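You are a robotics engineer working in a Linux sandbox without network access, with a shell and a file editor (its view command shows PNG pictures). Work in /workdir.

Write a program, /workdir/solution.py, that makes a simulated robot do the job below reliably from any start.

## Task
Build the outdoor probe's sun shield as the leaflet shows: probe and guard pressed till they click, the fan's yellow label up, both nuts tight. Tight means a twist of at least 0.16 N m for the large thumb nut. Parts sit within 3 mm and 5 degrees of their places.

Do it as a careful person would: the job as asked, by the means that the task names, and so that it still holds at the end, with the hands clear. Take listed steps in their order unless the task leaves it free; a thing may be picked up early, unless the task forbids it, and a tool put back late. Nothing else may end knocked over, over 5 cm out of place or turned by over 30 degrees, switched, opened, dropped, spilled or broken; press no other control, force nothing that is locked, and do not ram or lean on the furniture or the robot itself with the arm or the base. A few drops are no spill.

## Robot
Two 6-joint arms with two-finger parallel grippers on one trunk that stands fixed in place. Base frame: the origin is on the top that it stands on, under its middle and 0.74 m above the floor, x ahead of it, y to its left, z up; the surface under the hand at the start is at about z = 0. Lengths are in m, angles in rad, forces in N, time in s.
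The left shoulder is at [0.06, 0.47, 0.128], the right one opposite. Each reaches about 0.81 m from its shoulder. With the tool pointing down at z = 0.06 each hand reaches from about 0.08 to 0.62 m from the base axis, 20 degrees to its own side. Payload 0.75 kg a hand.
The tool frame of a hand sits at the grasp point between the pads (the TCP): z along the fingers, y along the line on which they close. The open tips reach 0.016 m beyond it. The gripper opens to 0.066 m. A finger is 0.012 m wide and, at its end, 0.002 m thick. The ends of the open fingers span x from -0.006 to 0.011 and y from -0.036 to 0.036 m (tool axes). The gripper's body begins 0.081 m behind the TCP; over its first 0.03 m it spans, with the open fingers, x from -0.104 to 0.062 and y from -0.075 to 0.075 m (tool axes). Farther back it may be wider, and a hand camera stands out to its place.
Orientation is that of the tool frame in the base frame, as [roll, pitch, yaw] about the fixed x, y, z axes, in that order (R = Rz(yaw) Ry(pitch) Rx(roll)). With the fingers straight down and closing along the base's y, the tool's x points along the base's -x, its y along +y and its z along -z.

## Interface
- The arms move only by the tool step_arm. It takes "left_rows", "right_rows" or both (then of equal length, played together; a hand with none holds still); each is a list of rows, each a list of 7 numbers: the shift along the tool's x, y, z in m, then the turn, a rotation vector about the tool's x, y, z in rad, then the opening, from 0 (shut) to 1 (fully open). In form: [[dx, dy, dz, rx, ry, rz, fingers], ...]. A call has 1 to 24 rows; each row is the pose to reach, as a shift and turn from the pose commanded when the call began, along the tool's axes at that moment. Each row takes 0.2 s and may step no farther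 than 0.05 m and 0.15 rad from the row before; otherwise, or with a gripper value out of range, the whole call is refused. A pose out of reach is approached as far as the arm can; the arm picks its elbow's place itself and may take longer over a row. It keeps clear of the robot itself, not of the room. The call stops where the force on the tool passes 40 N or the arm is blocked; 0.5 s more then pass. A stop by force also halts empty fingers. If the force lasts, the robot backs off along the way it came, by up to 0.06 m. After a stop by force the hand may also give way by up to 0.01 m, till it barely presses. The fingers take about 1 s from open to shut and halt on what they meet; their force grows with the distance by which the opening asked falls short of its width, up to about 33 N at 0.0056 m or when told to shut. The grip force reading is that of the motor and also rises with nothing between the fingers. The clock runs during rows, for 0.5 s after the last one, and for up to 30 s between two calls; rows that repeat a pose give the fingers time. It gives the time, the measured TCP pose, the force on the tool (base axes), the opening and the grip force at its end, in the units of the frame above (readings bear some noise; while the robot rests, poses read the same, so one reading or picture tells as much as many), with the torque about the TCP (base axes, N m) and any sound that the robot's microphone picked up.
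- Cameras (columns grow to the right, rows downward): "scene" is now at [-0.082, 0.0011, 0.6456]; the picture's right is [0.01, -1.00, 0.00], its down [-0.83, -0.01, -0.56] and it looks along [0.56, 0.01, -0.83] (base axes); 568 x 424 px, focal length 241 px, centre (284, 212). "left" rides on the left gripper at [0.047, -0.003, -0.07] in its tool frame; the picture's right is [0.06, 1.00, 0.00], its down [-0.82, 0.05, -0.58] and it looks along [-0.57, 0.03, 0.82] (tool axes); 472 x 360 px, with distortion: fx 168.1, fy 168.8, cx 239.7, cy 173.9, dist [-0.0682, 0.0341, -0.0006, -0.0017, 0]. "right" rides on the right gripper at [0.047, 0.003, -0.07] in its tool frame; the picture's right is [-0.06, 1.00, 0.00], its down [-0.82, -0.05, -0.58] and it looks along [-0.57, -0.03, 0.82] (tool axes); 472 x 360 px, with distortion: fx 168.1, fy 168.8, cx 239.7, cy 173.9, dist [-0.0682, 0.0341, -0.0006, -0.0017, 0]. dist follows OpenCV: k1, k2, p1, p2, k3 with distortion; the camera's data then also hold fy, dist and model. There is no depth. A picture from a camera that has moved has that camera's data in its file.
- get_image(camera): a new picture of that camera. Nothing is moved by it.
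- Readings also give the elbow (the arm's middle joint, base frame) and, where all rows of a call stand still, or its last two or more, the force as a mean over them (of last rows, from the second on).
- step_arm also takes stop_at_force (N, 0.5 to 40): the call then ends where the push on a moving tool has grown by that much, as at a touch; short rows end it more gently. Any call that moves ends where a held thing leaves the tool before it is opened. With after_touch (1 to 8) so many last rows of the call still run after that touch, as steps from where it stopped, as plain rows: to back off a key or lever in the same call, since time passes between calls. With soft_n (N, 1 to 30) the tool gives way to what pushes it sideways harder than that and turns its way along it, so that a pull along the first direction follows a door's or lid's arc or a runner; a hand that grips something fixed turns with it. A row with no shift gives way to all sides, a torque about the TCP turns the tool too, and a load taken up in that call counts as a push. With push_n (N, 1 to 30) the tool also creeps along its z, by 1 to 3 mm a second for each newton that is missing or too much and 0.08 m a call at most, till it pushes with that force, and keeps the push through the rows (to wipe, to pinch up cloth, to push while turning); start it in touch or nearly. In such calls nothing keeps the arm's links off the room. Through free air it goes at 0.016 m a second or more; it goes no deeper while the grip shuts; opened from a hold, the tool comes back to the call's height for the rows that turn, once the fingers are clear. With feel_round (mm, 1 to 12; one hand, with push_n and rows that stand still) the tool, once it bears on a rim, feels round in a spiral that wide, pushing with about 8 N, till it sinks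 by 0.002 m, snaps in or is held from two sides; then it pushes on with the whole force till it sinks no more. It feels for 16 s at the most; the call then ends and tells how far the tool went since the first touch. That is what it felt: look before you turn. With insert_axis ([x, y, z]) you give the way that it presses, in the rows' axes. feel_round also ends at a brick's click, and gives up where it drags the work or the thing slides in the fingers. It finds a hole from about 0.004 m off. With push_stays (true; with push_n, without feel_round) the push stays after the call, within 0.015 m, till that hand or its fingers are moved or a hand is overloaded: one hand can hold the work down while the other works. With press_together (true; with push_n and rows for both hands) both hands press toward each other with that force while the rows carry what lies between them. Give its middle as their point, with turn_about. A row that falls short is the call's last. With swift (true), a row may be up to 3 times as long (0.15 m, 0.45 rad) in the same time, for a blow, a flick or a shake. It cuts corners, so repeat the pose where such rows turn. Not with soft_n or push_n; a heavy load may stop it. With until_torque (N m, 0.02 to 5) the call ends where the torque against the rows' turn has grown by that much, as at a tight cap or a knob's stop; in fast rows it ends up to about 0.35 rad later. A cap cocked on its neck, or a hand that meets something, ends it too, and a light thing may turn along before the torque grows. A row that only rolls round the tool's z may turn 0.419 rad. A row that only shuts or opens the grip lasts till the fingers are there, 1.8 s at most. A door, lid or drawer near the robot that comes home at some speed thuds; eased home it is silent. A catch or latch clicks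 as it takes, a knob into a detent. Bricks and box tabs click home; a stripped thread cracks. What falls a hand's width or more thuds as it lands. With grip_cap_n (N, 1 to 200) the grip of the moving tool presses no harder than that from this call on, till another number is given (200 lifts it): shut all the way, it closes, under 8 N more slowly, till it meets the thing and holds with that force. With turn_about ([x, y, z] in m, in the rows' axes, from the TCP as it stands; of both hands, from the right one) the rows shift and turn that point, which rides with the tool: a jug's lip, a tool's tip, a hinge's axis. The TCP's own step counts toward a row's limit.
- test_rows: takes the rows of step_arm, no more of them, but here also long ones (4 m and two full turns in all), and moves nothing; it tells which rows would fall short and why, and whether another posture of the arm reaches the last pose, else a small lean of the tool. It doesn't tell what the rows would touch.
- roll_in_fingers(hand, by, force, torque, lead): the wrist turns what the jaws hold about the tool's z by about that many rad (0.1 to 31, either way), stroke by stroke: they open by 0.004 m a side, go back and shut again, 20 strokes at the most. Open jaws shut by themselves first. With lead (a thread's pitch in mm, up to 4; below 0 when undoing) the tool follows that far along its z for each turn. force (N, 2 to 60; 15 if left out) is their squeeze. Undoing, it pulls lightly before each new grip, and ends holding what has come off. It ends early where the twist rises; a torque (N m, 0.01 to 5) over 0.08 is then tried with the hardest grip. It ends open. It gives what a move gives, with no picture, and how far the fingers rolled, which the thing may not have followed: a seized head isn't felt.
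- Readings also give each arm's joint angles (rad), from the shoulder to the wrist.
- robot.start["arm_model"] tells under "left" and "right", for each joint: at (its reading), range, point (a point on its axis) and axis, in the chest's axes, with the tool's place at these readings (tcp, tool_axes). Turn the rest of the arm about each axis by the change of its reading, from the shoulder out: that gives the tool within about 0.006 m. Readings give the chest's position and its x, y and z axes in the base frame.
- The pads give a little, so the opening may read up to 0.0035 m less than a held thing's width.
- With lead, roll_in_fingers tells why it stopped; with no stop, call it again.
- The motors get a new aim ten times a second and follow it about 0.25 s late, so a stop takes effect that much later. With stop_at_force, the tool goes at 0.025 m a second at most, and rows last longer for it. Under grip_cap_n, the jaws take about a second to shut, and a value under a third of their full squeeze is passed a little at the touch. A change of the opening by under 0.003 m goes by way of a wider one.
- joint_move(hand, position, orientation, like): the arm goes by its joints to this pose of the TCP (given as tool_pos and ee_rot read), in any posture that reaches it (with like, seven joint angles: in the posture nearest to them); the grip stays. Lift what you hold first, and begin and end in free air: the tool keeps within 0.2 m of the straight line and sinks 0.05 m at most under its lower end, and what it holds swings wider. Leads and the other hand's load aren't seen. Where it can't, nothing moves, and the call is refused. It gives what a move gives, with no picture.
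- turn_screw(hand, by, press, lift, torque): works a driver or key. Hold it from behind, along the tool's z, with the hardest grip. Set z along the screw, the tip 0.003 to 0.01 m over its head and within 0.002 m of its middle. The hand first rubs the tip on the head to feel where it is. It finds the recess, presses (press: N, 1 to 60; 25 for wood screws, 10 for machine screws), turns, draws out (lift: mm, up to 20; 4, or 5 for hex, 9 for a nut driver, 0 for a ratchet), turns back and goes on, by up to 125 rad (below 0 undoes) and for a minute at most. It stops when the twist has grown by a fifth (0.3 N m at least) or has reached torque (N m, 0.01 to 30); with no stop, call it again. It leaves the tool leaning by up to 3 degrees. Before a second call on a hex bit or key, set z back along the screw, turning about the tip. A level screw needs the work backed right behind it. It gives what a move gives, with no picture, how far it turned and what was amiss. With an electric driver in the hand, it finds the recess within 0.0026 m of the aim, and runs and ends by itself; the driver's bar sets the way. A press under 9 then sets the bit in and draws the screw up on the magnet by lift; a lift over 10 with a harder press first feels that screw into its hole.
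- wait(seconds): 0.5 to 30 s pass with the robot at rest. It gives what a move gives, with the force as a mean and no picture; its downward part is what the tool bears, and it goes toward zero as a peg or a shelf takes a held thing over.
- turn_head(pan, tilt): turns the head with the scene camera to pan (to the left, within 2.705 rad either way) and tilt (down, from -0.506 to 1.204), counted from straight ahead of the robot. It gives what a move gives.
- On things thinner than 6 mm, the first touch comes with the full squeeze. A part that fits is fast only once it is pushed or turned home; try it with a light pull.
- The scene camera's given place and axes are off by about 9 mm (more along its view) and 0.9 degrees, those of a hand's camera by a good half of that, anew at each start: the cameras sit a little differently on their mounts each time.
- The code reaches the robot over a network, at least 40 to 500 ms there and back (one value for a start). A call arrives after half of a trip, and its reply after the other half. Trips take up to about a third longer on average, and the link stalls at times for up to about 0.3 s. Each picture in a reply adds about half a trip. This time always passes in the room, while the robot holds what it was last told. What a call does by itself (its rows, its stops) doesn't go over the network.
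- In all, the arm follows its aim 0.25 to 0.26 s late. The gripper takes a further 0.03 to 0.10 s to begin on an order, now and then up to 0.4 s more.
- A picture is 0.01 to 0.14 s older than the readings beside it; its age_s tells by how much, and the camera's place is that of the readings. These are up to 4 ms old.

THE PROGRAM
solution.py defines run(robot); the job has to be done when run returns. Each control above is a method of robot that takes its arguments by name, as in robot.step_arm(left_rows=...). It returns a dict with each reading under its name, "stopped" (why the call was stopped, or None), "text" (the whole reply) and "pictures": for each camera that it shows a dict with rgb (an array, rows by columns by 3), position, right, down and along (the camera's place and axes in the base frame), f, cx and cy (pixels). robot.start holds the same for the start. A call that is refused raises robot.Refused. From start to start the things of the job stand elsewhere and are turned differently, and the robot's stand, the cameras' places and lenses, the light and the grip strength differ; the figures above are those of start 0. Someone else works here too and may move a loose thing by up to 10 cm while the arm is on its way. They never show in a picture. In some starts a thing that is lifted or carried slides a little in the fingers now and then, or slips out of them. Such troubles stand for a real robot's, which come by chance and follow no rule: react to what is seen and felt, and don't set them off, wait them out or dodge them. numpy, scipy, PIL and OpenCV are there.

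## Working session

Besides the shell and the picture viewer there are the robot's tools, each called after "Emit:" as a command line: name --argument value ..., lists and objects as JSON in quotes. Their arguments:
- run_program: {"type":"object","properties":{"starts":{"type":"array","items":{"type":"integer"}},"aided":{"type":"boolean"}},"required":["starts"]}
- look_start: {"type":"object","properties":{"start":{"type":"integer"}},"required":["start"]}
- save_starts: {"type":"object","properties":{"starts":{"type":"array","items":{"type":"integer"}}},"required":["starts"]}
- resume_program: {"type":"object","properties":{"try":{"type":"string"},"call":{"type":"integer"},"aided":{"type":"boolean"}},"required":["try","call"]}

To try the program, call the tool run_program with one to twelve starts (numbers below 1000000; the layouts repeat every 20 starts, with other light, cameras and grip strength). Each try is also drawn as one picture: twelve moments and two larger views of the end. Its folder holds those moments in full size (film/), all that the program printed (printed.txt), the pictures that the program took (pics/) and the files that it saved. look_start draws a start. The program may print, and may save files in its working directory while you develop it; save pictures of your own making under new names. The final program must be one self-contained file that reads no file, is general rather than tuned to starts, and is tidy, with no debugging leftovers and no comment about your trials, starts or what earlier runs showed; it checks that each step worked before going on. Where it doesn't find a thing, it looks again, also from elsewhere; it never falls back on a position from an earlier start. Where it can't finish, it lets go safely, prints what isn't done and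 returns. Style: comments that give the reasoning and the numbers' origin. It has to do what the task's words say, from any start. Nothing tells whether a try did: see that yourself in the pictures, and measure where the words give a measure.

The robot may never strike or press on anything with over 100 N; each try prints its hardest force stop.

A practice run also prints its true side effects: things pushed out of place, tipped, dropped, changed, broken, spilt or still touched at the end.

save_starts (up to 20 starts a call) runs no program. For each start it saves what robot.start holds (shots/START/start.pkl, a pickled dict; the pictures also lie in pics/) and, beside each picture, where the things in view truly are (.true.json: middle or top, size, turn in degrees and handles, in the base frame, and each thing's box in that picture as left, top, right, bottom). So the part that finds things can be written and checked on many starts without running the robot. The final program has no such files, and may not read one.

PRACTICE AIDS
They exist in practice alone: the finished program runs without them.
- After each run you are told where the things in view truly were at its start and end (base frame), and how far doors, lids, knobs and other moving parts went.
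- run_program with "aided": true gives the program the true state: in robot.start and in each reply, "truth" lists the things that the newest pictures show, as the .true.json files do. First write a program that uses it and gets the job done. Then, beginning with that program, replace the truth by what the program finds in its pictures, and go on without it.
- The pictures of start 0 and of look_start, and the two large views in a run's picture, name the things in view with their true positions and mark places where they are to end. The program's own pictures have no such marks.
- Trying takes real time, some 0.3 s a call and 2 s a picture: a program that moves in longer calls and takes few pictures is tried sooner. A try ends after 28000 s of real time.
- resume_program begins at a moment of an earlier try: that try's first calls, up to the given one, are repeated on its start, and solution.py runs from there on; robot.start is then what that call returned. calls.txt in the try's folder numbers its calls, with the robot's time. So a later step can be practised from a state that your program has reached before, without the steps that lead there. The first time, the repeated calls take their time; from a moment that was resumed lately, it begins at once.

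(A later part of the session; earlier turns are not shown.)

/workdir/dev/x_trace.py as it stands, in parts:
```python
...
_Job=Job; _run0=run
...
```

```bash
cd /workdir; cat src/70_handling.py; cat src/90_run.py
```

```text
# ----------------------------------------------------------------------------
# Taking parts up and setting them down
# ----------------------------------------------------------------------------

PLAY, LEAST_PLAY = 11 * MM, 6 * MM  # how much wider than a part the fingers open round it
HOVER = 22 * MM  # how far above a part's top they stop for a look
# Leaning farther, the hand's body would meet the table; from one end to the other is a quarter turn.
ANY_LEAN = np.array([30, 20, 40, 10, 0, 50, -20, -30, -40]) * DEG
ON_EDGE = 66 * DEG  # a ring that is let go at this tilt falls right way up


def column(T, lowest, highest):
    """Poses straight above this one, about a centimetre apart."""
    return [shifted(T, UP * height) for height in np.linspace(lowest, highest, 2 + int((highest - lowest) / 0.012))]


def backward_of(tool):
    return -unit(tool[:3, 2] * (1, 1, 0))


def on_edge(kind, place):
    return kind in PLATES and abs(place[2, 2]) < 0.5


def ways_to_hold(hold, place, period):
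    """The tool's poses that bring a held part to this place, however it is turned about its axis."""
    return [turn @ inverse(hold) for turn in turned(place, 2 * np.pi, period or 15 * DEG)]


class Grasp:
    """Fingertips round one of a part's grips; the hand is turned from the part's yaw, and leans.

    It also rolls to meet a tipped part squarely. One that lies on its side may be taken by its ends.
    """

    def __init__(self, part, grip, turn, lean, play):
        self.part, self.turn, self.lean = part, turn, lean
        slant = np.arcsin(min(1.0, abs(hand_rotation(self.heading)[:, 1] @ part.pose[:3, 2])))
        self.endwise, self.roll = slant > 45 * DEG, min(slant, np.pi / 2 - slant)
        self.aside, self.height, self.width = (0.0, part.kind.height / 2, part.kind.height) if self.endwise else grip
        self.opening = self.width + play

    @property
    def heading(self):
        return yaw_of(self.part.pose) + self.turn

    @property
    def pose(self):
        hand, axis = hand_rotation(self.heading, self.lean), self.part.pose[:3, 2]
        along = axis * (axis @ hand[:, 1])
        closing = unit(along if self.endwise else hand[:, 1] - along)
        hand = rot_exp(unit(np.cross(hand[:, 1], closing)) * self.roll) @ hand
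        return pose(self.part.position + closing * self.aside + axis * self.height - hand @ PINCH, hand)

    def hold_from(self, tool):
        """The part's pose in the tool's axes, once the jaws have centred it and squared it up."""
        hold, grip = inverse(tool) @ self.part.pose, apply(inverse(self.part.pose) @ self.pose, PINCH)
        squared = unit(hold[:3, 2] * ((0, 1, 0) if self.endwise else (1, 0, 1)))
        turn = rot_exp(np.cross(hold[:3, 2], squared)) @ hold[:3, :3]
        return pose(apply(hold, grip) * (1, 0, 1) - turn @ grip, turn)

    def doubt(self):
        """What counts against it, in the measure of Room.ease; endless if the part itself is in the way."""
        kind = self.part.kind
        if self.roll > (35 if kind in PLATES else 25) * DEG:
            return np.inf
        from_above = -self.pose[:3, 2] @ self.part.pose[:3, 2]
        if kind in PLATES and (abs(from_above) if kind is RING else from_above) < 0.6:
            return np.inf
        failures = sum(abs(wrap(self.heading - heading, np.pi)) < 20 * DEG for heading in self.part.failed)
        aslant = np.arccos(min(1.0, abs(from_above))) * (kind in (RING, DECK))
        second_best = 0.012 if self.endwise else 2 * abs(self.height - kind.grips[0, 1])
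        return 0.02 * failures + 0.05 * (aslant + self.roll) + second_best


class Handler(Surveyor):
    def carry(self, arm, goal):
        try:
            self.go(arm, goal)
        finally:
            self.check_load(arm)

    def check_load(self, arm):
        if arm.opening < 0.6 * arm.width:
            part = arm.load
            part.pose = arm.pose @ arm.hold
            self.room.lose(part)
            self.let_go(arm, arm.width + LEAST_PLAY, 0.02)  # the fingers may have shut on a rod instead
            raise Setback(f"the {part.kind.name} has slipped out of the fingers")

    def best_grasp(self, arm, part, leans, suits, play=PLAY, beside=()):
        """The roomiest grasp whose hold suits what is to come, or None."""
        points = np.vstack([self.room.obstacles(but=part), *(other.hull() for other in beside)])
        hover, options = part.hull()[:, 2].max() + HOVER, []
        grips = [grip for grip in part.kind.grips if part.tipped or abs(grip[1] - part.kind.grips[0, 1]) < 5 * MM]
        for rank, lean in enumerate(leans):
            for grip in grips:
                for turn in np.arange(0, 2 * np.pi, part.square_on or 15 * DEG):
                    grasp = Grasp(part, grip, turn, lean, play)
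                    if grasp.doubt() < np.inf:
                        way = column(grasp.pose, 0, hover - apply(grasp.pose, PINCH)[2])
                        ease = self.room.ease(arm, points, way, grasp.opening, play - 3 * MM)
                        options += [] if ease is None else [(ease - 3 * MM * rank - grasp.doubt(), grasp)]
        unsuited = []
        for _, grasp in sorted(options, key=lambda option: -option[0]):
            hold = grasp.hold_from(grasp.pose)
            telling = hold if part.kind.period else hold[:, 2:]  # how a round part is turned makes no odds
            if not any(np.allclose(telling, other, atol=MM) for other in unsuited) and suits(hold):
                return grasp
            unsuited.append(telling)
        return None

    def locate(self, part, view):
        """Measure a loose part from close by; gives whether it is still there."""
        kind = part.kind
        spread = [3 * MM, 3 * MM, 0.4 * MM, FIXED, FIXED, 0.1 if kind.period or part.tipped else FIXED]
        share, place = settle([view], kind.shape, [search([view], kind.shape, [part.pose], 8 * MM)[1]], spread)
        if kind in PLATES:  # from afar its rod holes may have been mistaken
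            best_turn = search([view], kind.shape, turned(place, np.pi, DEG))[1]
            share, place = settle([view], kind.shape, [place, best_turn], spread)
            place = min(turned(place, 2 * np.pi, np.pi), key=lambda turn: apart(turn, part.pose)[1])
        # The guard and the long spacers show faintly; still less will do once a part was examined from three sides.
        least = 0.3 if part.examined else 0.45 if kind in (GUARD, LONG) else 0.55
        if share < least or label_missing(view, kind, place):
            return False
        part.pose = right_way_round([view], kind, place)
        return True

    def examine(self, arm, part):
        """Look at a part's place from three sides: it may have been moved, or lean, or have fallen over."""
        room, points, views = self.room, self.room.obstacles(), []
        for heading in arm.bearing(part.middle) + np.array([-70, 0, 70]) * DEG:
            for height in part.middle[2] + np.array([0.06, 0.1, 0.14, 0.18]):
                goal = arm.raised(pinching(part.middle, heading, 20 * DEG), height)
                gap, eye = room.gaps(points, column(goal, 0, 0.1), WIDEST).min(), (goal @ arm.mount.pose)[:3, 3]
                if gap > 0.015 and room.forearm_clear(arm, points, goal) and room.in_sight(eye, part.middle):
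                    arm.fingers = WIDEST
                    self.go(arm, goal)
                    views.append(arm.look())
                    break
        room.lose(part)
        if len(part.failed) < 4 and self.seek(part, views):
            part.examined, room.disturbed = True, False
        else:  # perhaps something else was mistaken for it
            room.ruled_out.append(part.middle)
            part.failed = part.failed[-1:]

    def take(self, arm, grasp):
        part, kind, expected = grasp.part, grasp.part.kind, grasp.part.pose
        part.failed.append(grasp.heading)  # till it has worked
        hover, points = arm.raised(grasp.pose, part.hull()[:, 2].max() + HOVER), self.room.obstacles(but=part)
        # Wide open, as far as there is room, the fingers hide least.
        arm.fingers = max(np.linspace(WIDEST, grasp.opening, 5),
                          key=lambda opening: min(self.room.gaps(points, column(hover, 0, 0.13), opening)[0], 8 * MM))
        self.go(arm, hover)
        if not self.locate(part, arm.look()):
            self.examine(arm, part)
            raise Setback(f"the {kind.name} is not as it was")
        if apart(expected, part.pose)[1] > 15 * DEG:
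            raise Setback(f"the {kind.name} is turned otherwise than it seemed")
        arm.fingers = grasp.opening
        if arm.sink_to(grasp.pose) or length(arm.miss(grasp.pose)) < 2 * MM:
            arm.shut()
        if part.gap_to(self.room.stack.position) < FOOT_RADIUS + 5 * MM:
            self.room.stack.measured = False
        if not -4 * MM < arm.opening - grasp.width < 2 * MM:  # the pads give by up to 3.5 mm
            self.let_go(arm, grasp.opening, kind.height + 0.01)
            self.examine(arm, part)
            raise Setback(f"the fingers do not get hold of the {kind.name}")
        arm.load, arm.width, arm.hold = part, grasp.width, grasp.hold_from(arm.pose)
        self.room.loose.remove(part)

    def measure_hold(self, arm, view):
        """See how the load sits in the fingers, then hide it in the view. Gives whether it showed."""
        def fitted(looseness, reaches):
            swing = Body(np.eye(4), looseness * np.array([0.6 * MM, 0.5 * MM, 2 * MM, droop, 0.08, 0.04]))
            sighting = Sighting(view, kind.shape, lambda: inverse(arm.mount.pose) @ plumb @ swing.pose @ hold,
                                [swing.change])
            return fit([sighting], [swing.change], reaches), plumb @ swing.pose @ hold

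        # What slides in the fingers stays between them, goes mostly up or down, and swings about their tips.
        plumb = pose(PINCH, rot_y(np.arctan2(-arm.goal[2, 0], -arm.goal[2, 2])))
        kind, hold, droop = arm.load.kind, inverse(plumb) @ arm.hold, 0.05 if arm.load.kind in PLATES else 0.02
        firm, slid = fitted(1, (3, 2, 1.5, 1.5)), fitted(2, (16, 12, 9, 6, 4, 3, 2, 1.5))
        share, hold = slid if slid[0] > firm[0] + 0.08 else firm
        if share > 0.4:
            arm.hold = hold
        view.hide(Part(kind, inverse(arm.mount.pose) @ arm.hold).hull())
        return share > 0.4

    def let_go(self, arm, opening, away, toward=UP):
        """Open, and draw the fingers straight away, slowly at first."""
        arm.load = None
        arm.grip(opening)
        clear, end = shifted(arm.goal, toward * 0.012), arm.raised(shifted(arm.goal, toward * away))
        arm.play(arm.line(arm.goal, clear, 4 * MM) + arm.line(clear, end, 0.015))

    def free_places(self, kind, tilt):
        """Level places with room round them, from which the left hand can take such a part by its upper end."""
        room, points = self.room, self.room.obstacles()
        radius = max(kind.radius, kind.height / 2 * np.sin(tilt))
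        spots = np.array([spot for spot in TABLE[::5, ::5][self.open_table[::5, ::5]]
                          if abs(room.inside_rim(spot)) > radius + 0.012 and spot[0] > 0.1])
        gaps = KDTree(points[:, :2]).query(spots[:, :2])[0] - radius
        awkward = sum(np.maximum(length((spots - shoulder)[:, :2]) - 0.5, 0) for shoulder in SHOULDER.values())
        awkward += 2 * np.maximum(0.18 - length(spots), 0)  # close to the trunk
        period, step = (2 * np.pi, 30 * DEG) if tilt else (kind.square_on, 15 * DEG)
        tried, places = [], []
        for k in np.argsort(0.15 * awkward - np.minimum(gaps, 0.045)):
            if gaps[k] > 0.008 and all(length(spots[k] - spot) > 0.04 for spot in tried):
                tried.append(spots[k])
                for ground in turned(room.on_ground(spots[k]), period, step):
                    part = Part(kind, ground @ kind.resting(tilt))
                    if tilt == ON_EDGE or self.best_grasp(self.left, part, [ANY_LEAN.max()] if tilt else kind.leans[:1],
                                                          lambda hold: hold[2, 2] < -0.6):
                        places.append(part.pose)
            if len(tried) >= 12 or len(places) >= 20:
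                break
        return places

    def choices_of_places(self, kind):
        """Upright if it can be; else a quarter turn from that, so that the next hold gets it there."""
        yield self.free_places(kind, 0.0)
        yield self.free_places(kind, ON_EDGE if kind in PLATES else np.pi / 2)

    def best_way_down(self, arm, kind, hold, places):
        """The tool's pose that puts a part so held on the first of these places that it can."""
        def ease(goal):
            if on_edge(kind, goal @ hold):
                way = [shifted(goal, backward_of(goal) * by) for by in np.linspace(0, 0.1, 9)]
                return self.room.ease(arm, points, way, WIDEST)
            return self.room.ease(arm, points, column(goal, 0, 0.04), opening)

        points, opening = self.room.obstacles(), (kind.height if abs(hold[1, 2]) > 0.7 else kind.width) + PLAY
        for place in places:
            goals = [goal for goal in ways_to_hold(hold, place, Part(kind, place).square_on)
                     if goal[2, 2] < -0.2 and abs(goal[2, 1]) < 0.35]
            eases = [(ease(goal) or 0) - 0.02 * abs(goal[2, 1]) for goal in goals]
            if max(eases, default=0) > 0.025:
                return goals[np.argmax(eases)]
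        return None

    def set_down(self, arm, places=()):
        """Put the load on one of these places, else on any free one, else back where it came from."""
        room, kind = self.room, arm.load.kind
        goals = (self.best_way_down(arm, kind, arm.hold, choice)
                 for choice in itertools.chain([places], self.choices_of_places(kind)))
        goal = next((goal for goal in goals if goal is not None), arm.load.pose @ inverse(arm.hold))
        place = goal @ arm.hold
        self.carry(arm, shifted(goal, UP * 0.025))
        self.measure_hold(arm, arm.look())
        point, truer = arm.hold[:3, 3], place @ inverse(arm.hold)
        if room.ease(arm, room.obstacles(), column(truer, 0, 0.025), arm.width + PLAY) is not None:
            goal = truer
        goal = shifted(goal, place[:3, 3] - apply(goal, point))
        arm.sink_to(goal, point, 0.4 * MM)
        self.check_load(arm)
        if arm.miss(goal, point)[2] > 8 * MM:
            arm.rise(0.02)
            room.furniture, room.disturbed = np.vstack([room.furniture, place[:3, 3]]), True
            raise Setback(f"something is in the way of the {kind.name}")
        place = shifted(place, arm.miss(goal, point) * (1, 1, 0))
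        if on_edge(kind, place):  # it falls toward the hand, and off the fingers as they go
            self.let_go(arm, WIDEST, 0.1, backward_of(arm.goal))
            room.lose(Part(kind, place))
            raise Setback(f"the {kind.name} was tipped over and has to be found anew")
        self.let_go(arm, arm.width + PLAY, kind.height + 0.01)
        room.loose.append(Part(kind, place))
        return room.loose[-1]

    def move_nearer(self, parts):
        """Put one of these parts where and how the left hand can take it better; gives that one."""
        kind = parts[0].kind
        for places in self.choices_of_places(kind):
            for play, part in itertools.product((PLAY, LEAST_PLAY), parts):
                for arm in sorted(self.arms, key=lambda arm: length(part.position - SHOULDER[arm.side])):
                    grasp = self.best_grasp(arm, part, ANY_LEAN,
                                            lambda hold: self.best_way_down(arm, kind, hold, places) is not None, play)
                    if grasp:
                        self.take(arm, grasp)
                        return self.set_down(arm, places)
        self.room.ruled_out.append(parts[0].middle)  # perhaps something else was mistaken for it
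        self.room.lose(parts[0])
        raise Setback(f"no hand can take the {kind.name}")

    def free_hands(self):
        for arm in self.arms:
            if arm.load:
                self.check_load(arm)
                self.set_down(arm)


# ----------------------------------------------------------------------------
# The job
# ----------------------------------------------------------------------------

# The leaflet's order: what goes on, and on which rod.
STEPS = ([(PROBE, 0), (GUARD, 0)] + 3 * [(RING, 0), (SHORT, 0), (SHORT, 1)]
         + [(DECK, 0), (FAN, 0), (LONG, 0), (LONG, 1), (ROOF, 0), (NUT, 0), (NUT, 1)])
ATTEMPTS = 14  # at any one step


class Job(Tightener):
    def __init__(self, robot):
        super().__init__(robot)
        self.tight = []  # the nuts, as often as each was pulled tight
        self.faults = ["the shield is not looked over"]

    def nut_to_tighten(self):
        """Each nut is tightened as it goes on; the second may draw the roof from under the first."""
        nuts = [part for part in self.room.stack.fitted if part.kind is NUT]
        return next(iter((nuts + nuts[:-1])[len(self.tight):]), None)

    def next_step(self):
        fitted, nut = self.room.stack.fitted, self.nut_to_tighten()
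        if self.open_table is None:
            self.make_out(*self.look_round(), [kind for kind, _ in STEPS])
        elif nut:
            self.tighten(nut)
            self.tight.append(nut)
        elif len(fitted) < len(STEPS):
            self.fit_part(*STEPS[len(fitted)])
        else:
            self.look_over()

    def look_over(self):
        """The roof and the nuts lie at their heights only if all below them is in its place too."""
        views = [self.look_at_stack(aside) for aside in (0.0, 0.5, -0.5)]
        self.faults = [f"the {part.kind.name} is not seen in its place" for part in self.room.stack.fitted[-3:]
                       if not any(self.sits_well(view, part) for view in views)]
        self.faults += ["the guard has not stayed clicked home"] * (not self.latched(GUARD))

    def clear_hands(self):
        for arm in self.arms:
            self.park(arm)

    def persist(self, action, attempts):
        """Gives whether the action worked in the end; after a setback it begins anew with empty hands."""
        for _ in range(attempts):
            try:
                self.free_hands()
                action()
                return True
            except (Setback, self.robot.Refused) as setback:
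                print("Setback:", setback)
        return False

    def left_to_do(self):
        parts = [f"the {kind.name} is not on" for kind, _ in STEPS[len(self.room.stack.fitted):]]
        return parts + ["the nuts are not both tight"] * (len(self.tight) < 3) or self.faults


def run(robot):
    job = Job(robot)
    for _ in range(2 * len(STEPS)):
        if not (job.left_to_do() and job.persist(job.next_step, ATTEMPTS)):
            break
    job.persist(job.clear_hands, 4)
    print("Not done: " + ", ".join(job.left_to_do()) if job.left_to_do() else "The sun shield is built.")
```

```bash
cd /workdir; cat > dev/x_early.py <<'EOF'

# ---- experiment: only the survey, the probe and the guard ----
_run1=run
def run(robot):
    old=_Job.left_to_do
    _Job.left_to_do=lambda b: [] if b.room.stack and len(b.room.stack.fitted)>=2 else old(b)
    _run1(robot)
MAXAGAIN=4
EOF
tools/dev.sh dev/x_early.py; cat src/80_building.py
```

```text
2532 solution.py


# ----------------------------------------------------------------------------
# Putting the parts on
# ----------------------------------------------------------------------------

# Where a part does not go on at once, these offsets (mm, away from the shoulder and across) are tried.
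NUDGES = ((-0.4, 0, 0), (-1.4, 0, 0), (0.6, 0, 0), (-0.4, 1.2, 0), (-0.4, -1.2, 0))
CLICKING = (PROBE, GUARD)


class Builder(Handler):
    def latched(self, kind):
        """Whether such a part has clicked home, and no catch has been heard to let go since."""
        return kind in CLICKING and self.left.clicks + self.right.clicks > CLICKING.index(kind)

    def best_way_on(self, kind, rod, hold):
        """The seat, turned as suits the left hand best, and how far above it that has to let go."""
        stack, points, options = self.room.stack, self.room.obstacles(), []
        seat, entry = stack.seat_of(kind, rod)
        for short in np.arange(0, 21, 5) * MM if kind in (RING, SHORT, LONG) else [0]:
            for goal in ways_to_hold(hold, stack.pose @ seat, kind.period):
                way = column(goal, short, entry + 15 * MM)  # the rods guide the hand here, so it needs no margin
                ease = self.room.ease(self.left, points, way, kind.width + LEAST_PLAY, 0.0)
                if ease is not None:
                    options.append((ease - short / 3, inverse(stack.pose) @ goal @ hold, short))
        return max(options, key=lambda option: option[0])[1:] if options else None

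    def fetch(self, kind, rod):
        """End with such a part in the left hand; one that it cannot take well is first moved."""
        stack = self.room.stack
        parts = sorted((part for part in self.room.loose if part.kind is kind),
                       key=lambda part: length(part.position - SHOULDER["left"]) + len(part.failed))
        if not parts:
            raise Setback(f"no {kind.name} is found")
        in_the_way = [part for part in parts if part.gap_to(stack.position) < FOOT_RADIUS]
        parts = in_the_way or parts
        for _ in range(4):
            for part in parts:
                if not part.tipped:
                    grasp = self.best_grasp(self.left, part, kind.leans, lambda hold: self.best_way_on(kind, rod, hold))
                    if grasp:
                        return self.take(self.left, grasp)
            parts = [self.move_nearer(parts)]
            if not stack.measured:
                self.look_at_stack()
        raise Setback(f"the left hand cannot take the {kind.name}")

    def make_way_for_roof(self):
        """The roof comes as high as the hand's body, so a nut that could not be taken beside it is moved first."""
        stack = self.room.stack
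        roof = Part(ROOF, stack.pose @ stack.seat_of(ROOF, 0)[0])
        for nut in [part for part in self.room.loose if part.kind is NUT and roof.gap_to(part.middle) < 0.1]:
            if not self.best_grasp(self.left, nut, NUT.leans, lambda hold: True, PLAY + 4 * MM, [roof]):
                self.move_nearer([nut])

    def guide_offset(self, view, kind, rod):
        """How far the tip that a part has to go over shows from where the stack as a whole puts it."""
        stack = self.room.stack
        if kind is GUARD:  # the probe's plug has some play in its socket
            plug = pose(-5.5 * MM * UP)
            _, socket = settle([view], lambda eye: moved(seated_probe_shape(eye - plug[:3, 3]), plug),
                               [shifted(stack.pose, UP * SOCKET_TOP)],
                               [0.4 * MM, 0.4 * MM, 0.3 * MM, 0.05, 0.05, FIXED], (5, 3, 2, 1.5))
            return (apply(socket @ plug, UP * PROBE.height) - stack.position) * (1, 1, 0)
        if kind in ON_RODS:
            bottom = max(stack.levels[rod] + 2 * MM, ROD_TOP - 0.021)
            share, place = settle([view], lambda eye: rod_shape(eye, RODS[rod], bottom), [stack.pose],
                                  [MM, MM, 0.3 * MM, FIXED, FIXED, FIXED], (2.5, 2, 1.5))
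            return (place[:3, 3] - stack.position) * (1, 1, 0) * (share > 0.65)
        return np.zeros(3)

    def start_on(self, kind, rod):
        """Bring the held part a few millimetres onto its guide. Gives its seat and where to let go."""
        arm, stack = self.left, self.room.stack
        entry = stack.seat_of(kind, rod)[1]
        hover = entry + HOVER + (kind is NUT) * 0.018  # from lower down a nut would hide the rod's top
        for nudge in NUDGES:
            way = self.best_way_on(kind, rod, arm.hold)
            if way is None:
                break
            seat, short = way
            self.carry(arm, arm.raised(shifted(stack.pose @ seat @ inverse(arm.hold), UP * hover)))
            view = arm.look()
            if not self.measure_hold(arm, view):
                break
            if kind not in PLATES:  # a plate hides the stack
                self.measure_stack(view)
            offset = self.guide_offset(view, kind, rod) + rot_z(arm.bearing(stack.position)) @ nudge * MM
            goal, point = shifted(stack.pose @ seat @ inverse(arm.hold), offset + UP * entry), arm.hold[:3, 3]
            arm.sink_to(shifted(goal, 2 * MM * UP), point)
            arm.sink_to(shifted(goal, -5 * MM * UP), point, 2 * MM, steer=0)
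            self.check_load(arm)
            miss = arm.miss(goal, point)  # the probe meets its catch early
            if self.latched(kind) or miss[2] < (-0.8 if kind is PROBE else -2.5) * MM and length(miss[:2]) < 3 * MM:
                return seat, short
            arm.trim[2] = 0
            arm.rise(0.02)
        raise Setback(f"the {kind.name} does not go on")

    def press_till_click(self, kind, point):
        for newtons in (6, 9, 12, 16, 20, 25):
            if not self.latched(kind):
                self.left.press(newtons, point)
        clicked = self.latched(kind)
        self.left.press(0)
        return clicked

    def click_home(self, goal, point):
        arm = self.left
        if not self.latched(arm.load.kind):
            arm.sink_to(shifted(goal, 3 * MM * UP), point, 1.5 * MM, steer=0)
        return self.press_till_click(arm.load.kind, point)

    def press_guard_again(self):
        """A pull of 2 N undoes the guard's catch, as the opening fingers may; shut fingertips cannot pull."""
        arm, room, points = self.left, self.room, self.room.obstacles()
        top, tips = apply(room.stack.pose @ room.stack.seat_of(GUARD, 0)[0], UP * GUARD.height), PINCH + UP * 2 * MM
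        goals = [pinching(top, heading, lean, tips) for heading, lean in grid(np.arange(0, 360, 15), (0, 10)) * DEG]
        eases = [room.ease(arm, points, column(goal, 6 * MM, HOVER), 0.0) or 0 for goal in goals]
        if max(eases) <= 0:
            return
        goal, arm.fingers = goals[np.argmax(eases)], 0.0
        self.go(arm, arm.raised(shifted(goal, UP * HOVER)))
        arm.sink_to(goal, tips)
        self.press_till_click(GUARD, tips)
        arm.rise(HOVER, 4 * MM)
        self.look_at_stack()

    def lower_home(self, goal, point):
        """A hole may catch where a rod's thread ends, 13 mm down; past that the way is smooth."""
        arm = self.left
        past_thread = arm.miss(goal, point)[2] - 14 * MM
        for height, within in [(past_thread, 2.5 * MM)] * int(past_thread > 0.01) + [(0, MM)]:
            if arm.miss(goal, point)[2] > height + 0.02:
                arm.slide(shifted(goal, UP * (height + 8 * MM)), 6 * MM)
            for wiggles in range(5):
                if wiggles:
                    arm.wiggle(point, 2 * (wiggles - 1))
                arm.sink_to(shifted(goal, UP * height), point, within, steer=0)
                self.check_load(arm)
                if arm.miss(goal, point)[2] < height + (6 if arm.load.kind is FAN else 2.5) * MM:
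                    break
            else:
                return False
        return True

    def put_on(self, kind, rod):
        arm, stack = self.left, self.room.stack
        stack.measured = False
        seat, short = self.start_on(kind, rod)
        goal, point = shifted(stack.pose @ seat @ inverse(arm.hold), UP * short), arm.hold[:3, 3]
        if not (self.click_home if kind in CLICKING else self.lower_home)(goal, point):
            arm.rise(stack.seat_of(kind, rod)[1] - short - arm.miss(goal, point)[2] + 0.02, 4 * MM)
            raise Setback(f"the {kind.name} does not go home")
        if kind is ROOF:  # it comes to rest just where the threads end
            arm.wiggle(point)
        self.let_go(arm, kind.width + LEAST_PLAY, max(ROD_TOP + 0.02 - apply(arm.pose, PINCH)[2], 0.02))
        stack.fitted.append(Part(kind, seat))

    def sits_well(self, view, part):
        stack = self.room.stack

        def shape(eye):
            edges = part.kind.shape(eye)
            for rod in apply(inverse(part.pose), np.c_[RODS, (ROD_TOP, ROD_TOP)]):
                edges = clear_of(edges, eye, 4 * MM, -1, rod[2], rod[:2])
            return edges

        tilt = 0.05 if part.kind.period else 0.01
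        share, place = settle([view], shape, [stack.pose @ part.pose], [0.5 * MM, 0.5 * MM, 2 * MM, tilt, tilt, 0.02],
                              (5, 3, 2, 1.5))
        return (share > 0.45 and abs(place[2, 3] - part.position[2]) < 3 * MM and tilt_of(place) < 5 * DEG
                and not label_missing(view, part.kind, place))

    def check_seat(self):
        """A click has told that a part is home; any other must show in its place, from one side or another."""
        stack, part = self.room.stack, self.room.stack.fitted[-1]
        for aside in (0.0, 0.5, -0.5):
            view = self.look_at_stack(aside)
            if part.kind in CLICKING or self.sits_well(view, part):
                self.stack_view = self.look_at_stack() if aside else view
                return
        stack.fitted.remove(part)
        self.room.lose(Part(part.kind, stack.pose @ part.pose))
        raise Setback(f"the {part.kind.name} does not sit in its place")

    def fallen_home(self, kind, rod):
        """A part that slipped out over the rods may have run down into its place by itself."""
        room, seat = self.room, self.room.stack.seat_of(kind, rod)[0]
        for part in room.loose:
            off = inverse(room.stack.pose @ seat) @ part.pose
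            home = (length(off[:3, 3]) < 3 * MM and not part.tipped
                    and (not kind.period or abs(wrap(yaw_of(off), kind.period)) < 5 * DEG))
            if part.kind is kind and (self.latched(kind) if kind in CLICKING else home):
                room.loose.remove(part)
                room.stack.fitted.append(Part(kind, seat))
                return True
        return False

    def fit_part(self, kind, rod):
        room = self.room
        if not (room.stack.measured or room.disturbed):
            self.stack_view = self.look_at_stack()
        if room.disturbed or not room.stack.measured or all(part.kind is not kind for part in room.loose):
            self.look_again()
        fitted = [part.kind for part in room.stack.fitted]
        if GUARD in fitted and DECK not in fitted and not self.latched(GUARD):
            self.press_guard_again()
        if not self.fallen_home(kind, rod):
            if kind is ROOF:
                self.make_way_for_roof()
            self.fetch(kind, rod)
            self.put_on(kind, rod)
        self.check_seat()
        self.rounds, self.left.barred, self.right.barred = 0, [], []
```

Emit:
run_program --starts '[228,208,248,268,288,217,237,200,205,206]' --aided true

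```text
start 228: the program ran to its end; ended at 332 s after 164 calls; force stops 0; side effects: none; picture: runs/039_start228/film.png
truly, at the start (base frame, m): shield foot middle [0.386, 0.132, 0.073], turned 86.0 degrees; louvre ring middle [0.294, 0.44, 0.012], turned -90.0 degrees; short spacer middle [0.431, -0.033, 0.013], turned -154.0 degrees; short spacer middle [0.099, -0.252, 0.008], turned -8.0 degrees; louvre ring middle [0.294, 0.3, 0.012], turned -90.0 degrees; short spacer middle [0.375, -0.207, 0.013], turned 117.0 degrees; short spacer middle [0.43, 0.004, 0.008], turned -9.0 degrees; louvre ring middle [0.434, 0.439, 0.012], turned -90.0 degrees; short spacer middle [0.633, -0.192, 0.008], turned -60.0 degrees; fan deck middle [0.434, 0.299, 0.017], turned -90.0 degrees; small fan middle [0.446, -0.121, 0.015], turned -167.0 degrees; shield roof middle [0.164, 0.094, 0.014], turned -96.0 degrees; long spacer middle [0.081, -0.099, 0.019], turned -65.0 degrees; long spacer middle [0.312, -0.252, 0.024], turned -83.0 degrees; long probe middle [0.203, -0.174, 0.022], turned -52.0 degrees; large thumb nut middle [0.366, -0.097, 0.012], turned 63.0 degrees
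truly, at the end (base frame, m): shield foot middle [0.385, 0.132, 0.073], turned 86.0 degrees; louvre ring middle [0.294, 0.44, 0.012], turned -90.0 degrees; short spacer middle [0.431, -0.033, 0.013], turned -154.0 degrees; louvre ring middle [0.294, 0.3, 0.012], turned -90.0 degrees; short spacer middle [0.375, -0.207, 0.013], turned 117.0 degrees; short spacer middle [0.43, 0.004, 0.008], turned -9.0 degrees; louvre ring middle [0.434, 0.439, 0.012], turned -90.0 degrees; fan deck middle [0.434, 0.299, 0.017], turned -90.0 degrees; small fan middle [0.446, -0.121, 0.015], turned -167.0 degrees; shield roof middle [0.164, 0.094, 0.014], turned -96.0 degrees; long spacer middle [0.081, -0.099, 0.019], turned -65.0 degrees; long spacer middle [0.312, -0.252, 0.024], turned -83.0 degrees; long probe middle [0.384, 0.132, 0.041], turned 13.0 degrees; sintered probe guard middle [0.384, 0.133, 0.057], turned 34.0 degrees; large thumb nut middle [0.366, -0.097, 0.012], turned 63.0 degrees; large thumb nut middle [0.409, -0.248, 0.012], turned 10.0 degrees
Setback: the probe does not go home
The sun shield is built.
sim 332 s, 164 calls
real 563 s cpu 36 s

start 208: the program ran to its end; ended at 291 s after 132 calls; force stops 0; side effects: none; picture: runs/039_start208/film.png
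truly, at the start (base frame, m): shield foot middle [0.386, 0.132, 0.073], turned 86.0 degrees; louvre ring middle [0.294, 0.44, 0.012], turned -90.0 degrees; short spacer middle [0.431, -0.033, 0.013], turned -154.0 degrees; short spacer middle [0.099, -0.252, 0.008], turned -8.0 degrees; louvre ring middle [0.294, 0.3, 0.012], turned -90.0 degrees; short spacer middle [0.375, -0.207, 0.013], turned 117.0 degrees; short spacer middle [0.43, 0.004, 0.008], turned -9.0 degrees; louvre ring middle [0.434, 0.439, 0.012], turned -90.0 degrees; short spacer middle [0.633, -0.192, 0.008], turned -60.0 degrees; short spacer middle [0.129, 0.004, 0.008], turned -27.0 degrees; fan deck middle [0.434, 0.299, 0.017], turned -90.0 degrees; small fan middle [0.446, -0.121, 0.015], turned -167.0 degrees; shield roof middle [0.164, 0.094, 0.014], turned -96.0 degrees; long spacer middle [0.081, -0.099, 0.019], turned -65.0 degrees; long spacer middle [0.312, -0.252, 0.024], turned -83.0 degrees; long probe middle [0.203, -0.174, 0.022], turned -52.0 degrees
truly, at the end (base frame, m): shield foot middle [0.386, 0.132, 0.073], turned 86.0 degrees; louvre ring middle [0.294, 0.44, 0.012], turned -90.0 degrees; short spacer middle [0.431, -0.033, 0.013], turned -154.0 degrees; short spacer middle [0.099, -0.252, 0.008], turned -8.0 degrees; louvre ring middle [0.294, 0.3, 0.012], turned -90.0 degrees; short spacer middle [0.375, -0.207, 0.013], turned 117.0 degrees; short spacer middle [0.43, 0.004, 0.008], turned -9.0 degrees; louvre ring middle [0.434, 0.439, 0.012], turned -90.0 degrees; short spacer middle [0.129, 0.004, 0.008], turned -27.0 degrees; fan deck middle [0.434, 0.299, 0.017], turned -90.0 degrees; small fan middle [0.446, -0.121, 0.015], turned -167.0 degrees;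 shield roof middle [0.164, 0.094, 0.014], turned -96.0 degrees; long spacer middle [0.081, -0.099, 0.019], turned -65.0 degrees; long spacer middle [0.312, -0.252, 0.024], turned -83.0 degrees; long probe middle [0.385, 0.132, 0.041], turned 18.0 degrees; sintered probe guard middle [0.385, 0.132, 0.057], turned 33.0 degrees
The sun shield is built.
sim 291 s, 132 calls
real 481 s cpu 33 s

start 248: the program ran to its end; ended at 297 s after 155 calls; force stops 0; side effects: none; picture: runs/039_start248/film.png
truly, at the start (base frame, m): shield foot middle [0.386, 0.132, 0.073], turned 86.0 degrees; louvre ring middle [0.294, 0.44, 0.012], turned -90.0 degrees; short spacer middle [0.431, -0.033, 0.013], turned -154.0 degrees; short spacer middle [0.099, -0.252, 0.008], turned -8.0 degrees; louvre ring middle [0.294, 0.3, 0.012], turned -90.0 degrees; short spacer middle [0.375, -0.207, 0.013], turned 117.0 degrees; short spacer middle [0.43, 0.004, 0.008], turned -9.0 degrees; louvre ring middle [0.434, 0.439, 0.012], turned -90.0 degrees; short spacer middle [0.633, -0.192, 0.008], turned -60.0 degrees; short spacer middle [0.129, 0.004, 0.008], turned -27.0 degrees; fan deck middle [0.434, 0.299, 0.017], turned -90.0 degrees; small fan middle [0.446, -0.121, 0.015], turned -167.0 degrees; shield roof middle [0.164, 0.094, 0.014], turned -96.0 degrees; long spacer middle [0.081, -0.099, 0.019], turned -65.0 degrees; long spacer middle [0.312, -0.252, 0.024], turned -83.0 degrees; long probe middle [0.203, -0.174, 0.022], turned -52.0 degrees
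truly, at the end (base frame, m): shield foot middle [0.386, 0.132, 0.073], turned 86.0 degrees; louvre ring middle [0.294, 0.44, 0.012], turned -90.0 degrees; short spacer middle [0.431, -0.033, 0.013], turned -154.0 degrees; short spacer middle [0.099, -0.252, 0.008], turned -8.0 degrees; louvre ring middle [0.294, 0.3, 0.012], turned -90.0 degrees; short spacer middle [0.375, -0.207, 0.013], turned 117.0 degrees; short spacer middle [0.43, 0.004, 0.008], turned -9.0 degrees; louvre ring middle [0.434, 0.439, 0.012], turned -90.0 degrees; short spacer middle [0.129, 0.004, 0.008], turned -27.0 degrees; fan deck middle [0.434, 0.299, 0.017], turned -90.0 degrees; small fan middle [0.446, -0.121, 0.015], turned -167.0 degrees; shield roof middle [0.164, 0.094, 0.014], turned -96.0 degrees; long spacer middle [0.081, -0.099, 0.019], turned -65.0 degrees; long spacer middle [0.312, -0.252, 0.024], turned -83.0 degrees; long probe middle [0.385, 0.132, 0.041], turned 16.0 degrees; sintered probe guard middle [0.385, 0.132, 0.057], turned 26.0 degrees
The sun shield is built.
sim 297 s, 155 calls
real 514 s cpu 35 s

start 268: the program ran to its end; ended at 262 s after 123 calls; force stops 0; side effects: none; picture: runs/039_start268/film.png
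truly, at the start (base frame, m): shield foot middle [0.386, 0.132, 0.073], turned 86.0 degrees; louvre ring middle [0.295, 0.44, 0.012], turned -90.0 degrees; short spacer middle [0.431, -0.033, 0.013], turned -154.0 degrees; short spacer middle [0.099, -0.252, 0.008], turned -8.0 degrees; louvre ring middle [0.294, 0.3, 0.012], turned -90.0 degrees; short spacer middle [0.375, -0.207, 0.013], turned 117.0 degrees; louvre ring middle [0.435, 0.439, 0.012], turned -90.0 degrees; short spacer middle [0.633, -0.192, 0.008], turned -60.0 degrees; fan deck middle [0.434, 0.299, 0.017], turned -90.0 degrees; small fan middle [0.446, -0.121, 0.015], turned -167.0 degrees; shield roof middle [0.164, 0.094, 0.014], turned -96.0 degrees; long spacer middle [0.081, -0.099, 0.019], turned -65.0 degrees; long spacer middle [0.312, -0.252, 0.024], turned -84.0 degrees; long probe middle [0.203, -0.174, 0.022], turned -52.0 degrees; sintered probe guard middle [0.465, -0.301, 0.013], turned 158.0 degrees; large thumb nut middle [0.366, -0.097, 0.012], turned 63.0 degrees
truly, at the end (base frame, m): shield foot middle [0.386, 0.132, 0.073], turned 86.0 degrees; louvre ring middle [0.295, 0.44, 0.012], turned -90.0 degrees; short spacer middle [0.431, -0.033, 0.013], turned -154.0 degrees; short spacer middle [0.099, -0.252, 0.008], turned -8.0 degrees; louvre ring middle [0.294, 0.3, 0.012], turned -90.0 degrees; short spacer middle [0.375, -0.207, 0.013], turned 117.0 degrees; short spacer middle [0.43, 0.004, 0.008], turned -9.0 degrees; louvre ring middle [0.435, 0.439, 0.012], turned -90.0 degrees; fan deck middle [0.434, 0.299, 0.017], turned -90.0 degrees; small fan middle [0.446, -0.121, 0.015], turned -167.0 degrees; shield roof middle [0.164, 0.094, 0.014], turned -96.0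 degrees; long spacer middle [0.081, -0.099, 0.019], turned -65.0 degrees; long spacer middle [0.312, -0.252, 0.024], turned -84.0 degrees; long probe middle [0.385, 0.132, 0.041], turned 18.0 degrees; sintered probe guard middle [0.384, 0.132, 0.057], turned 34.0 degrees; large thumb nut middle [0.366, -0.097, 0.012], turned 63.0 degrees
The sun shield is built.
sim 262 s, 123 calls
real 440 s cpu 33 s

start 288: the program ran to its end; ended at 277 s after 127 calls; force stops 0; side effects: none; picture: runs/039_start288/film.png
truly, at the start (base frame, m): shield foot middle [0.386, 0.132, 0.073], turned 86.0 degrees; louvre ring middle [0.294, 0.44, 0.012], turned -90.0 degrees; short spacer middle [0.431, -0.033, 0.013], turned -154.0 degrees; short spacer middle [0.099, -0.252, 0.008], turned -8.0 degrees; louvre ring middle [0.294, 0.3, 0.012], turned -90.0 degrees; short spacer middle [0.375, -0.207, 0.013], turned 117.0 degrees; short spacer middle [0.43, 0.004, 0.008], turned -9.0 degrees; louvre ring middle [0.434, 0.439, 0.012], turned -90.0 degrees; short spacer middle [0.633, -0.192, 0.008], turned -60.0 degrees; fan deck middle [0.434, 0.299, 0.017], turned -90.0 degrees; small fan middle [0.446, -0.121, 0.015], turned -167.0 degrees; shield roof middle [0.164, 0.094, 0.014], turned -96.0 degrees; long spacer middle [0.081, -0.099, 0.019], turned -65.0 degrees; long spacer middle [0.312, -0.252, 0.024], turned -83.0 degrees; long probe middle [0.203, -0.174, 0.022], turned -52.0 degrees; sintered probe guard middle [0.465, -0.301, 0.013], turned 158.0 degrees
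truly, at the end (base frame, m): shield foot middle [0.386, 0.132, 0.073], turned 86.0 degrees; louvre ring middle [0.294, 0.44, 0.012], turned -90.0 degrees; short spacer middle [0.431, -0.033, 0.013], turned -154.0 degrees; short spacer middle [0.099, -0.252, 0.008], turned -8.0 degrees; louvre ring middle [0.294, 0.3, 0.012], turned -90.0 degrees; short spacer middle [0.375, -0.207, 0.013], turned 117.0 degrees; short spacer middle [0.43, 0.004, 0.008], turned -9.0 degrees; louvre ring middle [0.434, 0.439, 0.012], turned -90.0 degrees; fan deck middle [0.434, 0.299, 0.017], turned -90.0 degrees; small fan middle [0.446, -0.121, 0.015], turned -167.0 degrees; shield roof middle [0.164, 0.094, 0.014], turned -96.0 degrees; long spacer middle [0.081, -0.099, 0.019], turned -65.0 degrees; long spacer middle [0.312, -0.252, 0.024], turned -83.0 degrees; long probe middle [0.385, 0.132, 0.042], turned 15.0 degrees; sintered probe guard middle [0.384, 0.132, 0.058], turned 34.0 degrees; large thumb nut middle [0.366, -0.097, 0.012], turned 63.0 degrees
The sun shield is built.
sim 277 s, 127 calls
real 439 s cpu 31 s

start 217: the program ran to its end; ended at 205 s after 103 calls; force stops 0; side effects: none; picture: runs/039_start217/film.png
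truly, at the start (base frame, m): shield foot middle [0.386, 0.083, 0.073], turned -7.0 degrees; louvre ring middle [0.302, 0.449, 0.012], turned -92.0 degrees; short spacer middle [0.172, -0.252, 0.008], turned 79.0 degrees; louvre ring middle [0.161, 0.241, 0.007], turned -10.0 degrees; short spacer middle [0.346, -0.302, 0.008], turned -27.0 degrees; short spacer middle [0.505, 0.173, 0.008], turned -151.0 degrees; louvre ring middle [0.442, 0.445, 0.012], turned -92.0 degrees; short spacer middle [0.375, -0.27, 0.013], turned 37.0 degrees; short spacer middle [0.349, -0.051, 0.013], turned 22.0 degrees; fan deck middle [0.438, 0.305, 0.017], turned -92.0 degrees; small fan middle [0.29, -0.066, 0.015], turned -158.0 degrees; shield roof middle [0.432, -0.083, 0.019], turned -90.0 degrees; long spacer middle [0.278, -0.165, 0.024], turned 76.0 degrees; long spacer middle [0.432, -0.197, 0.024], turned -89.0 degrees; long probe middle [0.126, -0.121, 0.022], turned 37.0 degrees; sintered probe guard middle [0.229, 0.042, 0.013], turned -155.0 degrees
truly, at the end (base frame, m): shield foot middle [0.386, 0.083, 0.073], turned -7.0 degrees; louvre ring middle [0.302, 0.449, 0.012], turned -92.0 degrees; short spacer middle [0.17, 0.0, 0.008], turned 8.0 degrees; louvre ring middle [0.161, 0.241, 0.007], turned -10.0 degrees; short spacer middle [0.505, 0.173, 0.008], turned -151.0 degrees; louvre ring middle [0.442, 0.445, 0.012], turned -92.0 degrees; short spacer middle [0.375, -0.27, 0.013], turned 37.0 degrees; short spacer middle [0.349, -0.051, 0.013], turned 22.0 degrees; fan deck middle [0.438, 0.305, 0.017], turned -92.0 degrees; small fan middle [0.29, -0.066, 0.015], turned -158.0 degrees; shield roof middle [0.432, -0.083, 0.019], turned -90.0 degrees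; long spacer middle [0.278, -0.165, 0.024], turned 76.0 degrees; long spacer middle [0.432, -0.197, 0.024], turned -89.0 degrees; long probe middle [0.386, 0.083, 0.041], turned 36.0 degrees; sintered probe guard middle [0.386, 0.084, 0.057], turned -176.0 degrees; large thumb nut middle [0.523, -0.183, 0.009], turned 56.0 degrees
The sun shield is built.
sim 205 s, 103 calls
real 362 s cpu 30 s

start 237: the program ran to its end; ended at 207 s after 102 calls; force stops 0; side effects: none; picture: runs/039_start237/film.png
truly, at the start (base frame, m): shield foot middle [0.386, 0.083, 0.073], turned -7.0 degrees; louvre ring middle [0.302, 0.449, 0.012], turned -92.0 degrees; short spacer middle [0.172, -0.252, 0.008], turned 79.0 degrees; louvre ring middle [0.161, 0.241, 0.007], turned -10.0 degrees; short spacer middle [0.346, -0.302, 0.008], turned -27.0 degrees; short spacer middle [0.505, 0.173, 0.008], turned -151.0 degrees; louvre ring middle [0.442, 0.445, 0.012], turned -92.0 degrees; short spacer middle [0.375, -0.27, 0.013], turned 37.0 degrees; short spacer middle [0.349, -0.051, 0.013], turned 22.0 degrees; fan deck middle [0.438, 0.305, 0.017], turned -92.0 degrees; small fan middle [0.29, -0.066, 0.015], turned -158.0 degrees; shield roof middle [0.432, -0.083, 0.019], turned -90.0 degrees; long spacer middle [0.278, -0.165, 0.024], turned 76.0 degrees; long spacer middle [0.432, -0.197, 0.024], turned -89.0 degrees; long probe middle [0.126, -0.121, 0.022], turned 37.0 degrees; sintered probe guard middle [0.229, 0.042, 0.013], turned -155.0 degrees
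truly, at the end (base frame, m): shield foot middle [0.386, 0.083, 0.073], turned -7.0 degrees; louvre ring middle [0.302, 0.449, 0.012], turned -92.0 degrees; short spacer middle [0.172, -0.252, 0.008], turned 79.0 degrees; short spacer middle [0.17, 0.0, 0.008], turned 8.0 degrees; louvre ring middle [0.161, 0.241, 0.007], turned -10.0 degrees; louvre ring middle [0.442, 0.445, 0.012], turned -92.0 degrees; short spacer middle [0.375, -0.27, 0.013], turned 37.0 degrees; short spacer middle [0.349, -0.051, 0.013], turned 22.0 degrees; fan deck middle [0.438, 0.305, 0.017], turned -92.0 degrees; small fan middle [0.29, -0.066, 0.015], turned -158.0 degrees; shield roof middle [0.432, -0.083, 0.019], turned -90.0 degrees; long spacer middle [0.278, -0.165, 0.024], turned 76.0 degrees; long spacer middle [0.432, -0.197, 0.024], turned -89.0 degrees; long probe middle [0.386, 0.083, 0.041], turned 36.0 degrees; sintered probe guard middle [0.386, 0.083, 0.057], turned -175.0 degrees; large thumb nut middle [0.523, -0.183, 0.009], turned 56.0 degrees
The sun shield is built.
sim 207 s, 102 calls
real 368 s cpu 29 s

start 200: the program ran to its end; ended at 243 s after 114 calls; force stops 0; side effects: none; picture: runs/039_start200/film.png
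truly, at the start (base frame, m): shield foot middle [0.367, 0.107, 0.073], turned -90.0 degrees; louvre ring middle [0.269, 0.362, 0.012], turned 20.0 degrees; short spacer middle [0.4, -0.283, 0.013], turned 159.0 degrees; short spacer middle [0.276, -0.041, 0.013], turned -76.0 degrees; louvre ring middle [0.231, 0.134, 0.007], turned 90.0 degrees; short spacer middle [0.34, -0.149, 0.013], turned -76.0 degrees; short spacer middle [0.163, 0.02, 0.008], turned 165.0 degrees; louvre ring middle [0.409, 0.444, 0.012], turned -85.0 degrees; short spacer middle [0.422, 0.004, 0.008], turned -77.0 degrees; short spacer middle [0.458, -0.261, 0.013], turned -53.0 degrees; fan deck middle [0.421, 0.304, 0.017], turned -85.0 degrees; small fan middle [0.485, 0.095, 0.01], turned 47.0 degrees; shield roof middle [0.432, -0.083, 0.019], turned -90.0 degrees; long spacer middle [0.37, -0.304, 0.019], turned 140.0 degrees; long spacer middle [0.373, -0.187, 0.024], turned 149.0 degrees; long probe middle [0.178, -0.209, 0.022], turned -161.0 degrees
truly, at the end (base frame, m): shield foot middle [0.367, 0.107, 0.073], turned -90.0 degrees; louvre ring middle [0.269, 0.362, 0.012], turned 20.0 degrees; short spacer middle [0.4, -0.283, 0.013], turned 159.0 degrees; short spacer middle [0.276, -0.041, 0.013], turned -76.0 degrees; louvre ring middle [0.231, 0.134, 0.007], turned 90.0 degrees; short spacer middle [0.34, -0.149, 0.013], turned -76.0 degrees; short spacer middle [0.163, 0.02, 0.008], turned 165.0 degrees; louvre ring middle [0.409, 0.444, 0.012], turned -85.0 degrees; short spacer middle [0.422, 0.004, 0.008], turned -77.0 degrees; short spacer middle [0.458, -0.261, 0.013], turned -53.0 degrees; fan deck middle [0.421, 0.304, 0.017], turned -85.0 degrees; small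 fan middle [0.485, 0.095, 0.01], turned 47.0 degrees; shield roof middle [0.432, -0.083, 0.019], turned -90.0 degrees; long spacer middle [0.37, -0.304, 0.019], turned 140.0 degrees; long spacer middle [0.373, -0.187, 0.024], turned 149.0 degrees; long probe middle [0.367, 0.107, 0.041], turned -85.0 degrees
The sun shield is built.
sim 242 s, 114 calls
real 399 s cpu 30 s

start 205: the program ran to its end; ended at 1191 s after 486 calls; force stops 0; side effects: none; picture: runs/039_start205/film.png
truly, at the start (base frame, m): shield foot middle [0.378, 0.105, 0.073], turned -89.0 degrees; louvre ring middle [0.263, 0.444, 0.012], turned -83.0 degrees; short spacer middle [0.134, -0.089, 0.008], turned 27.0 degrees; short spacer middle [0.335, -0.021, 0.013], turned 175.0 degrees; louvre ring middle [0.28, 0.305, 0.012], turned -83.0 degrees; short spacer middle [0.152, -0.195, 0.008], turned -132.0 degrees; short spacer middle [0.196, -0.053, 0.008], turned 26.0 degrees; louvre ring middle [0.402, 0.461, 0.012], turned -83.0 degrees; short spacer middle [0.269, 0.193, 0.008], turned -50.0 degrees; short spacer middle [0.5, 0.026, 0.008], turned 2.0 degrees; fan deck middle [0.419, 0.322, 0.017], turned -83.0 degrees; small fan middle [0.42, -0.218, 0.015], turned -94.0 degrees; shield roof middle [0.432, -0.083, 0.019], turned -90.0 degrees; long spacer middle [0.47, 0.106, 0.019], turned 129.0 degrees; long spacer middle [0.281, -0.111, 0.024], turned 33.0 degrees; long probe middle [0.5, 0.072, 0.022], turned -5.0 degrees
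truly, at the end (base frame, m): shield foot middle [0.378, 0.105, 0.073], turned -89.0 degrees; louvre ring middle [0.263, 0.444, 0.012], turned -83.0 degrees; short spacer middle [0.134, -0.089, 0.008], turned 27.0 degrees; short spacer middle [0.339, -0.019, 0.013], turned 174.0 degrees; louvre ring middle [0.28, 0.305, 0.012], turned -83.0 degrees; short spacer middle [0.152, -0.195, 0.008], turned -132.0 degrees; short spacer middle [0.196, -0.053, 0.008], turned 26.0 degrees; louvre ring middle [0.402, 0.461, 0.012], turned -83.0 degrees; short spacer middle [0.269, 0.193, 0.008], turned -50.0 degrees; short spacer middle [0.5, 0.026, 0.008], turned 2.0 degrees; fan deck middle [0.419, 0.322, 0.017], turned -83.0 degrees; small fan middle [0.424, -0.217, 0.015], turned -94.0 degrees; shield roof middle [0.436, -0.082, 0.019], turned -90.0 degrees; long spacer middle [0.47, 0.106, 0.019], turned 129.0 degrees; long spacer middle [0.285, -0.109, 0.024], turned 33.0 degrees; long probe middle [0.378, 0.105, 0.041], turned 45.0 degrees
Setback: the fingers do not get hold of the probe
Setback: the fingers do not get hold of the probe guard
Setback: the fingers do not get hold of the probe guard
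Setback: the fingers do not get hold of the probe guard
Setback: the fingers do not get hold of the probe guard
Setback: the fingers do not get hold of the probe guard
Setback: the fingers do not get hold of the probe guard
Setback: the fingers do not get hold of the probe guard
Setback: the fingers do not get hold of the probe guard
Setback: the fingers do not get hold of the probe guard
Setback: the probe guard is not as it was
Setback: the probe guard is not as it was
Setback: the fingers do not get hold of the probe guard
Setback: the probe guard is not as it was
Setback: the fingers do not get hold of the probe guard
Not done: the probe guard is not on, the louvre ring is not on, the sh
sim 1191 s, 486 calls
real 1849 s cpu 255 s

start 206: the program ran to its end; ended at 223 s after 103 calls; force stops 0; side effects: none; picture: runs/039_start206/film.png
truly, at the start (base frame, m): shield foot middle [0.253, 0.107, 0.073], turned -7.0 degrees; louvre ring middle [0.302, 0.432, 0.012], turned -90.0 degrees; short spacer middle [0.481, -0.303, 0.008], turned 68.0 degrees; short spacer middle [0.547, -0.165, 0.008], turned -69.0 degrees; louvre ring middle [0.302, 0.292, 0.012], turned -90.0 degrees; short spacer middle [0.253, -0.03, 0.013], turned 143.0 degrees; short spacer middle [0.27, -0.194, 0.013], turned 58.0 degrees; louvre ring middle [0.442, 0.431, 0.012], turned -90.0 degrees; short spacer middle [0.43, 0.007, 0.008], turned 172.0 degrees; short spacer middle [0.167, -0.281, 0.008], turned -166.0 degrees; fan deck middle [0.442, 0.291, 0.017], turned -90.0 degrees; small fan middle [0.343, -0.218, 0.015], turned 18.0 degrees; shield roof middle [0.432, -0.083, 0.019], turned -90.0 degrees; long spacer middle [0.45, 0.045, 0.019], turned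 -3.0 degrees; long spacer middle [0.385, -0.279, 0.024], turned -93.0 degrees; long probe middle [0.233, -0.146, 0.027], turned -96.0 degrees
truly, at the end (base frame, m): shield foot middle [0.253, 0.107, 0.073], turned -7.0 degrees; louvre ring middle [0.302, 0.432, 0.012], turned -90.0 degrees; short spacer middle [0.481, -0.303, 0.008], turned 68.0 degrees; short spacer middle [0.547, -0.165, 0.008], turned -69.0 degrees; louvre ring middle [0.302, 0.292, 0.012], turned -90.0 degrees; short spacer middle [0.253, -0.03, 0.013], turned 143.0 degrees; short spacer middle [0.27, -0.194, 0.013], turned 58.0 degrees; louvre ring middle [0.442, 0.431, 0.012], turned -90.0 degrees; short spacer middle [0.43, 0.007, 0.008], turned 172.0 degrees; short spacer middle [0.167, -0.281, 0.008], turned -166.0 degrees; fan deck middle [0.442, 0.291, 0.017], turned -90.0 degrees; small fan middle [0.343, -0.218, 0.015], turned 18.0 degrees; shield roof middle [0.432, -0.083, 0.019], turned -90.0 degrees; long spacer middle [0.45, 0.045, 0.019], turned -3.0 degrees; long spacer middle [0.385, -0.279, 0.024], turned -93.0 degrees; long probe middle [0.253, 0.108, 0.041], turned -116.0 degrees
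The sun shield is built.
sim 222 s, 103 calls
real 387 s cpu 29 s
```

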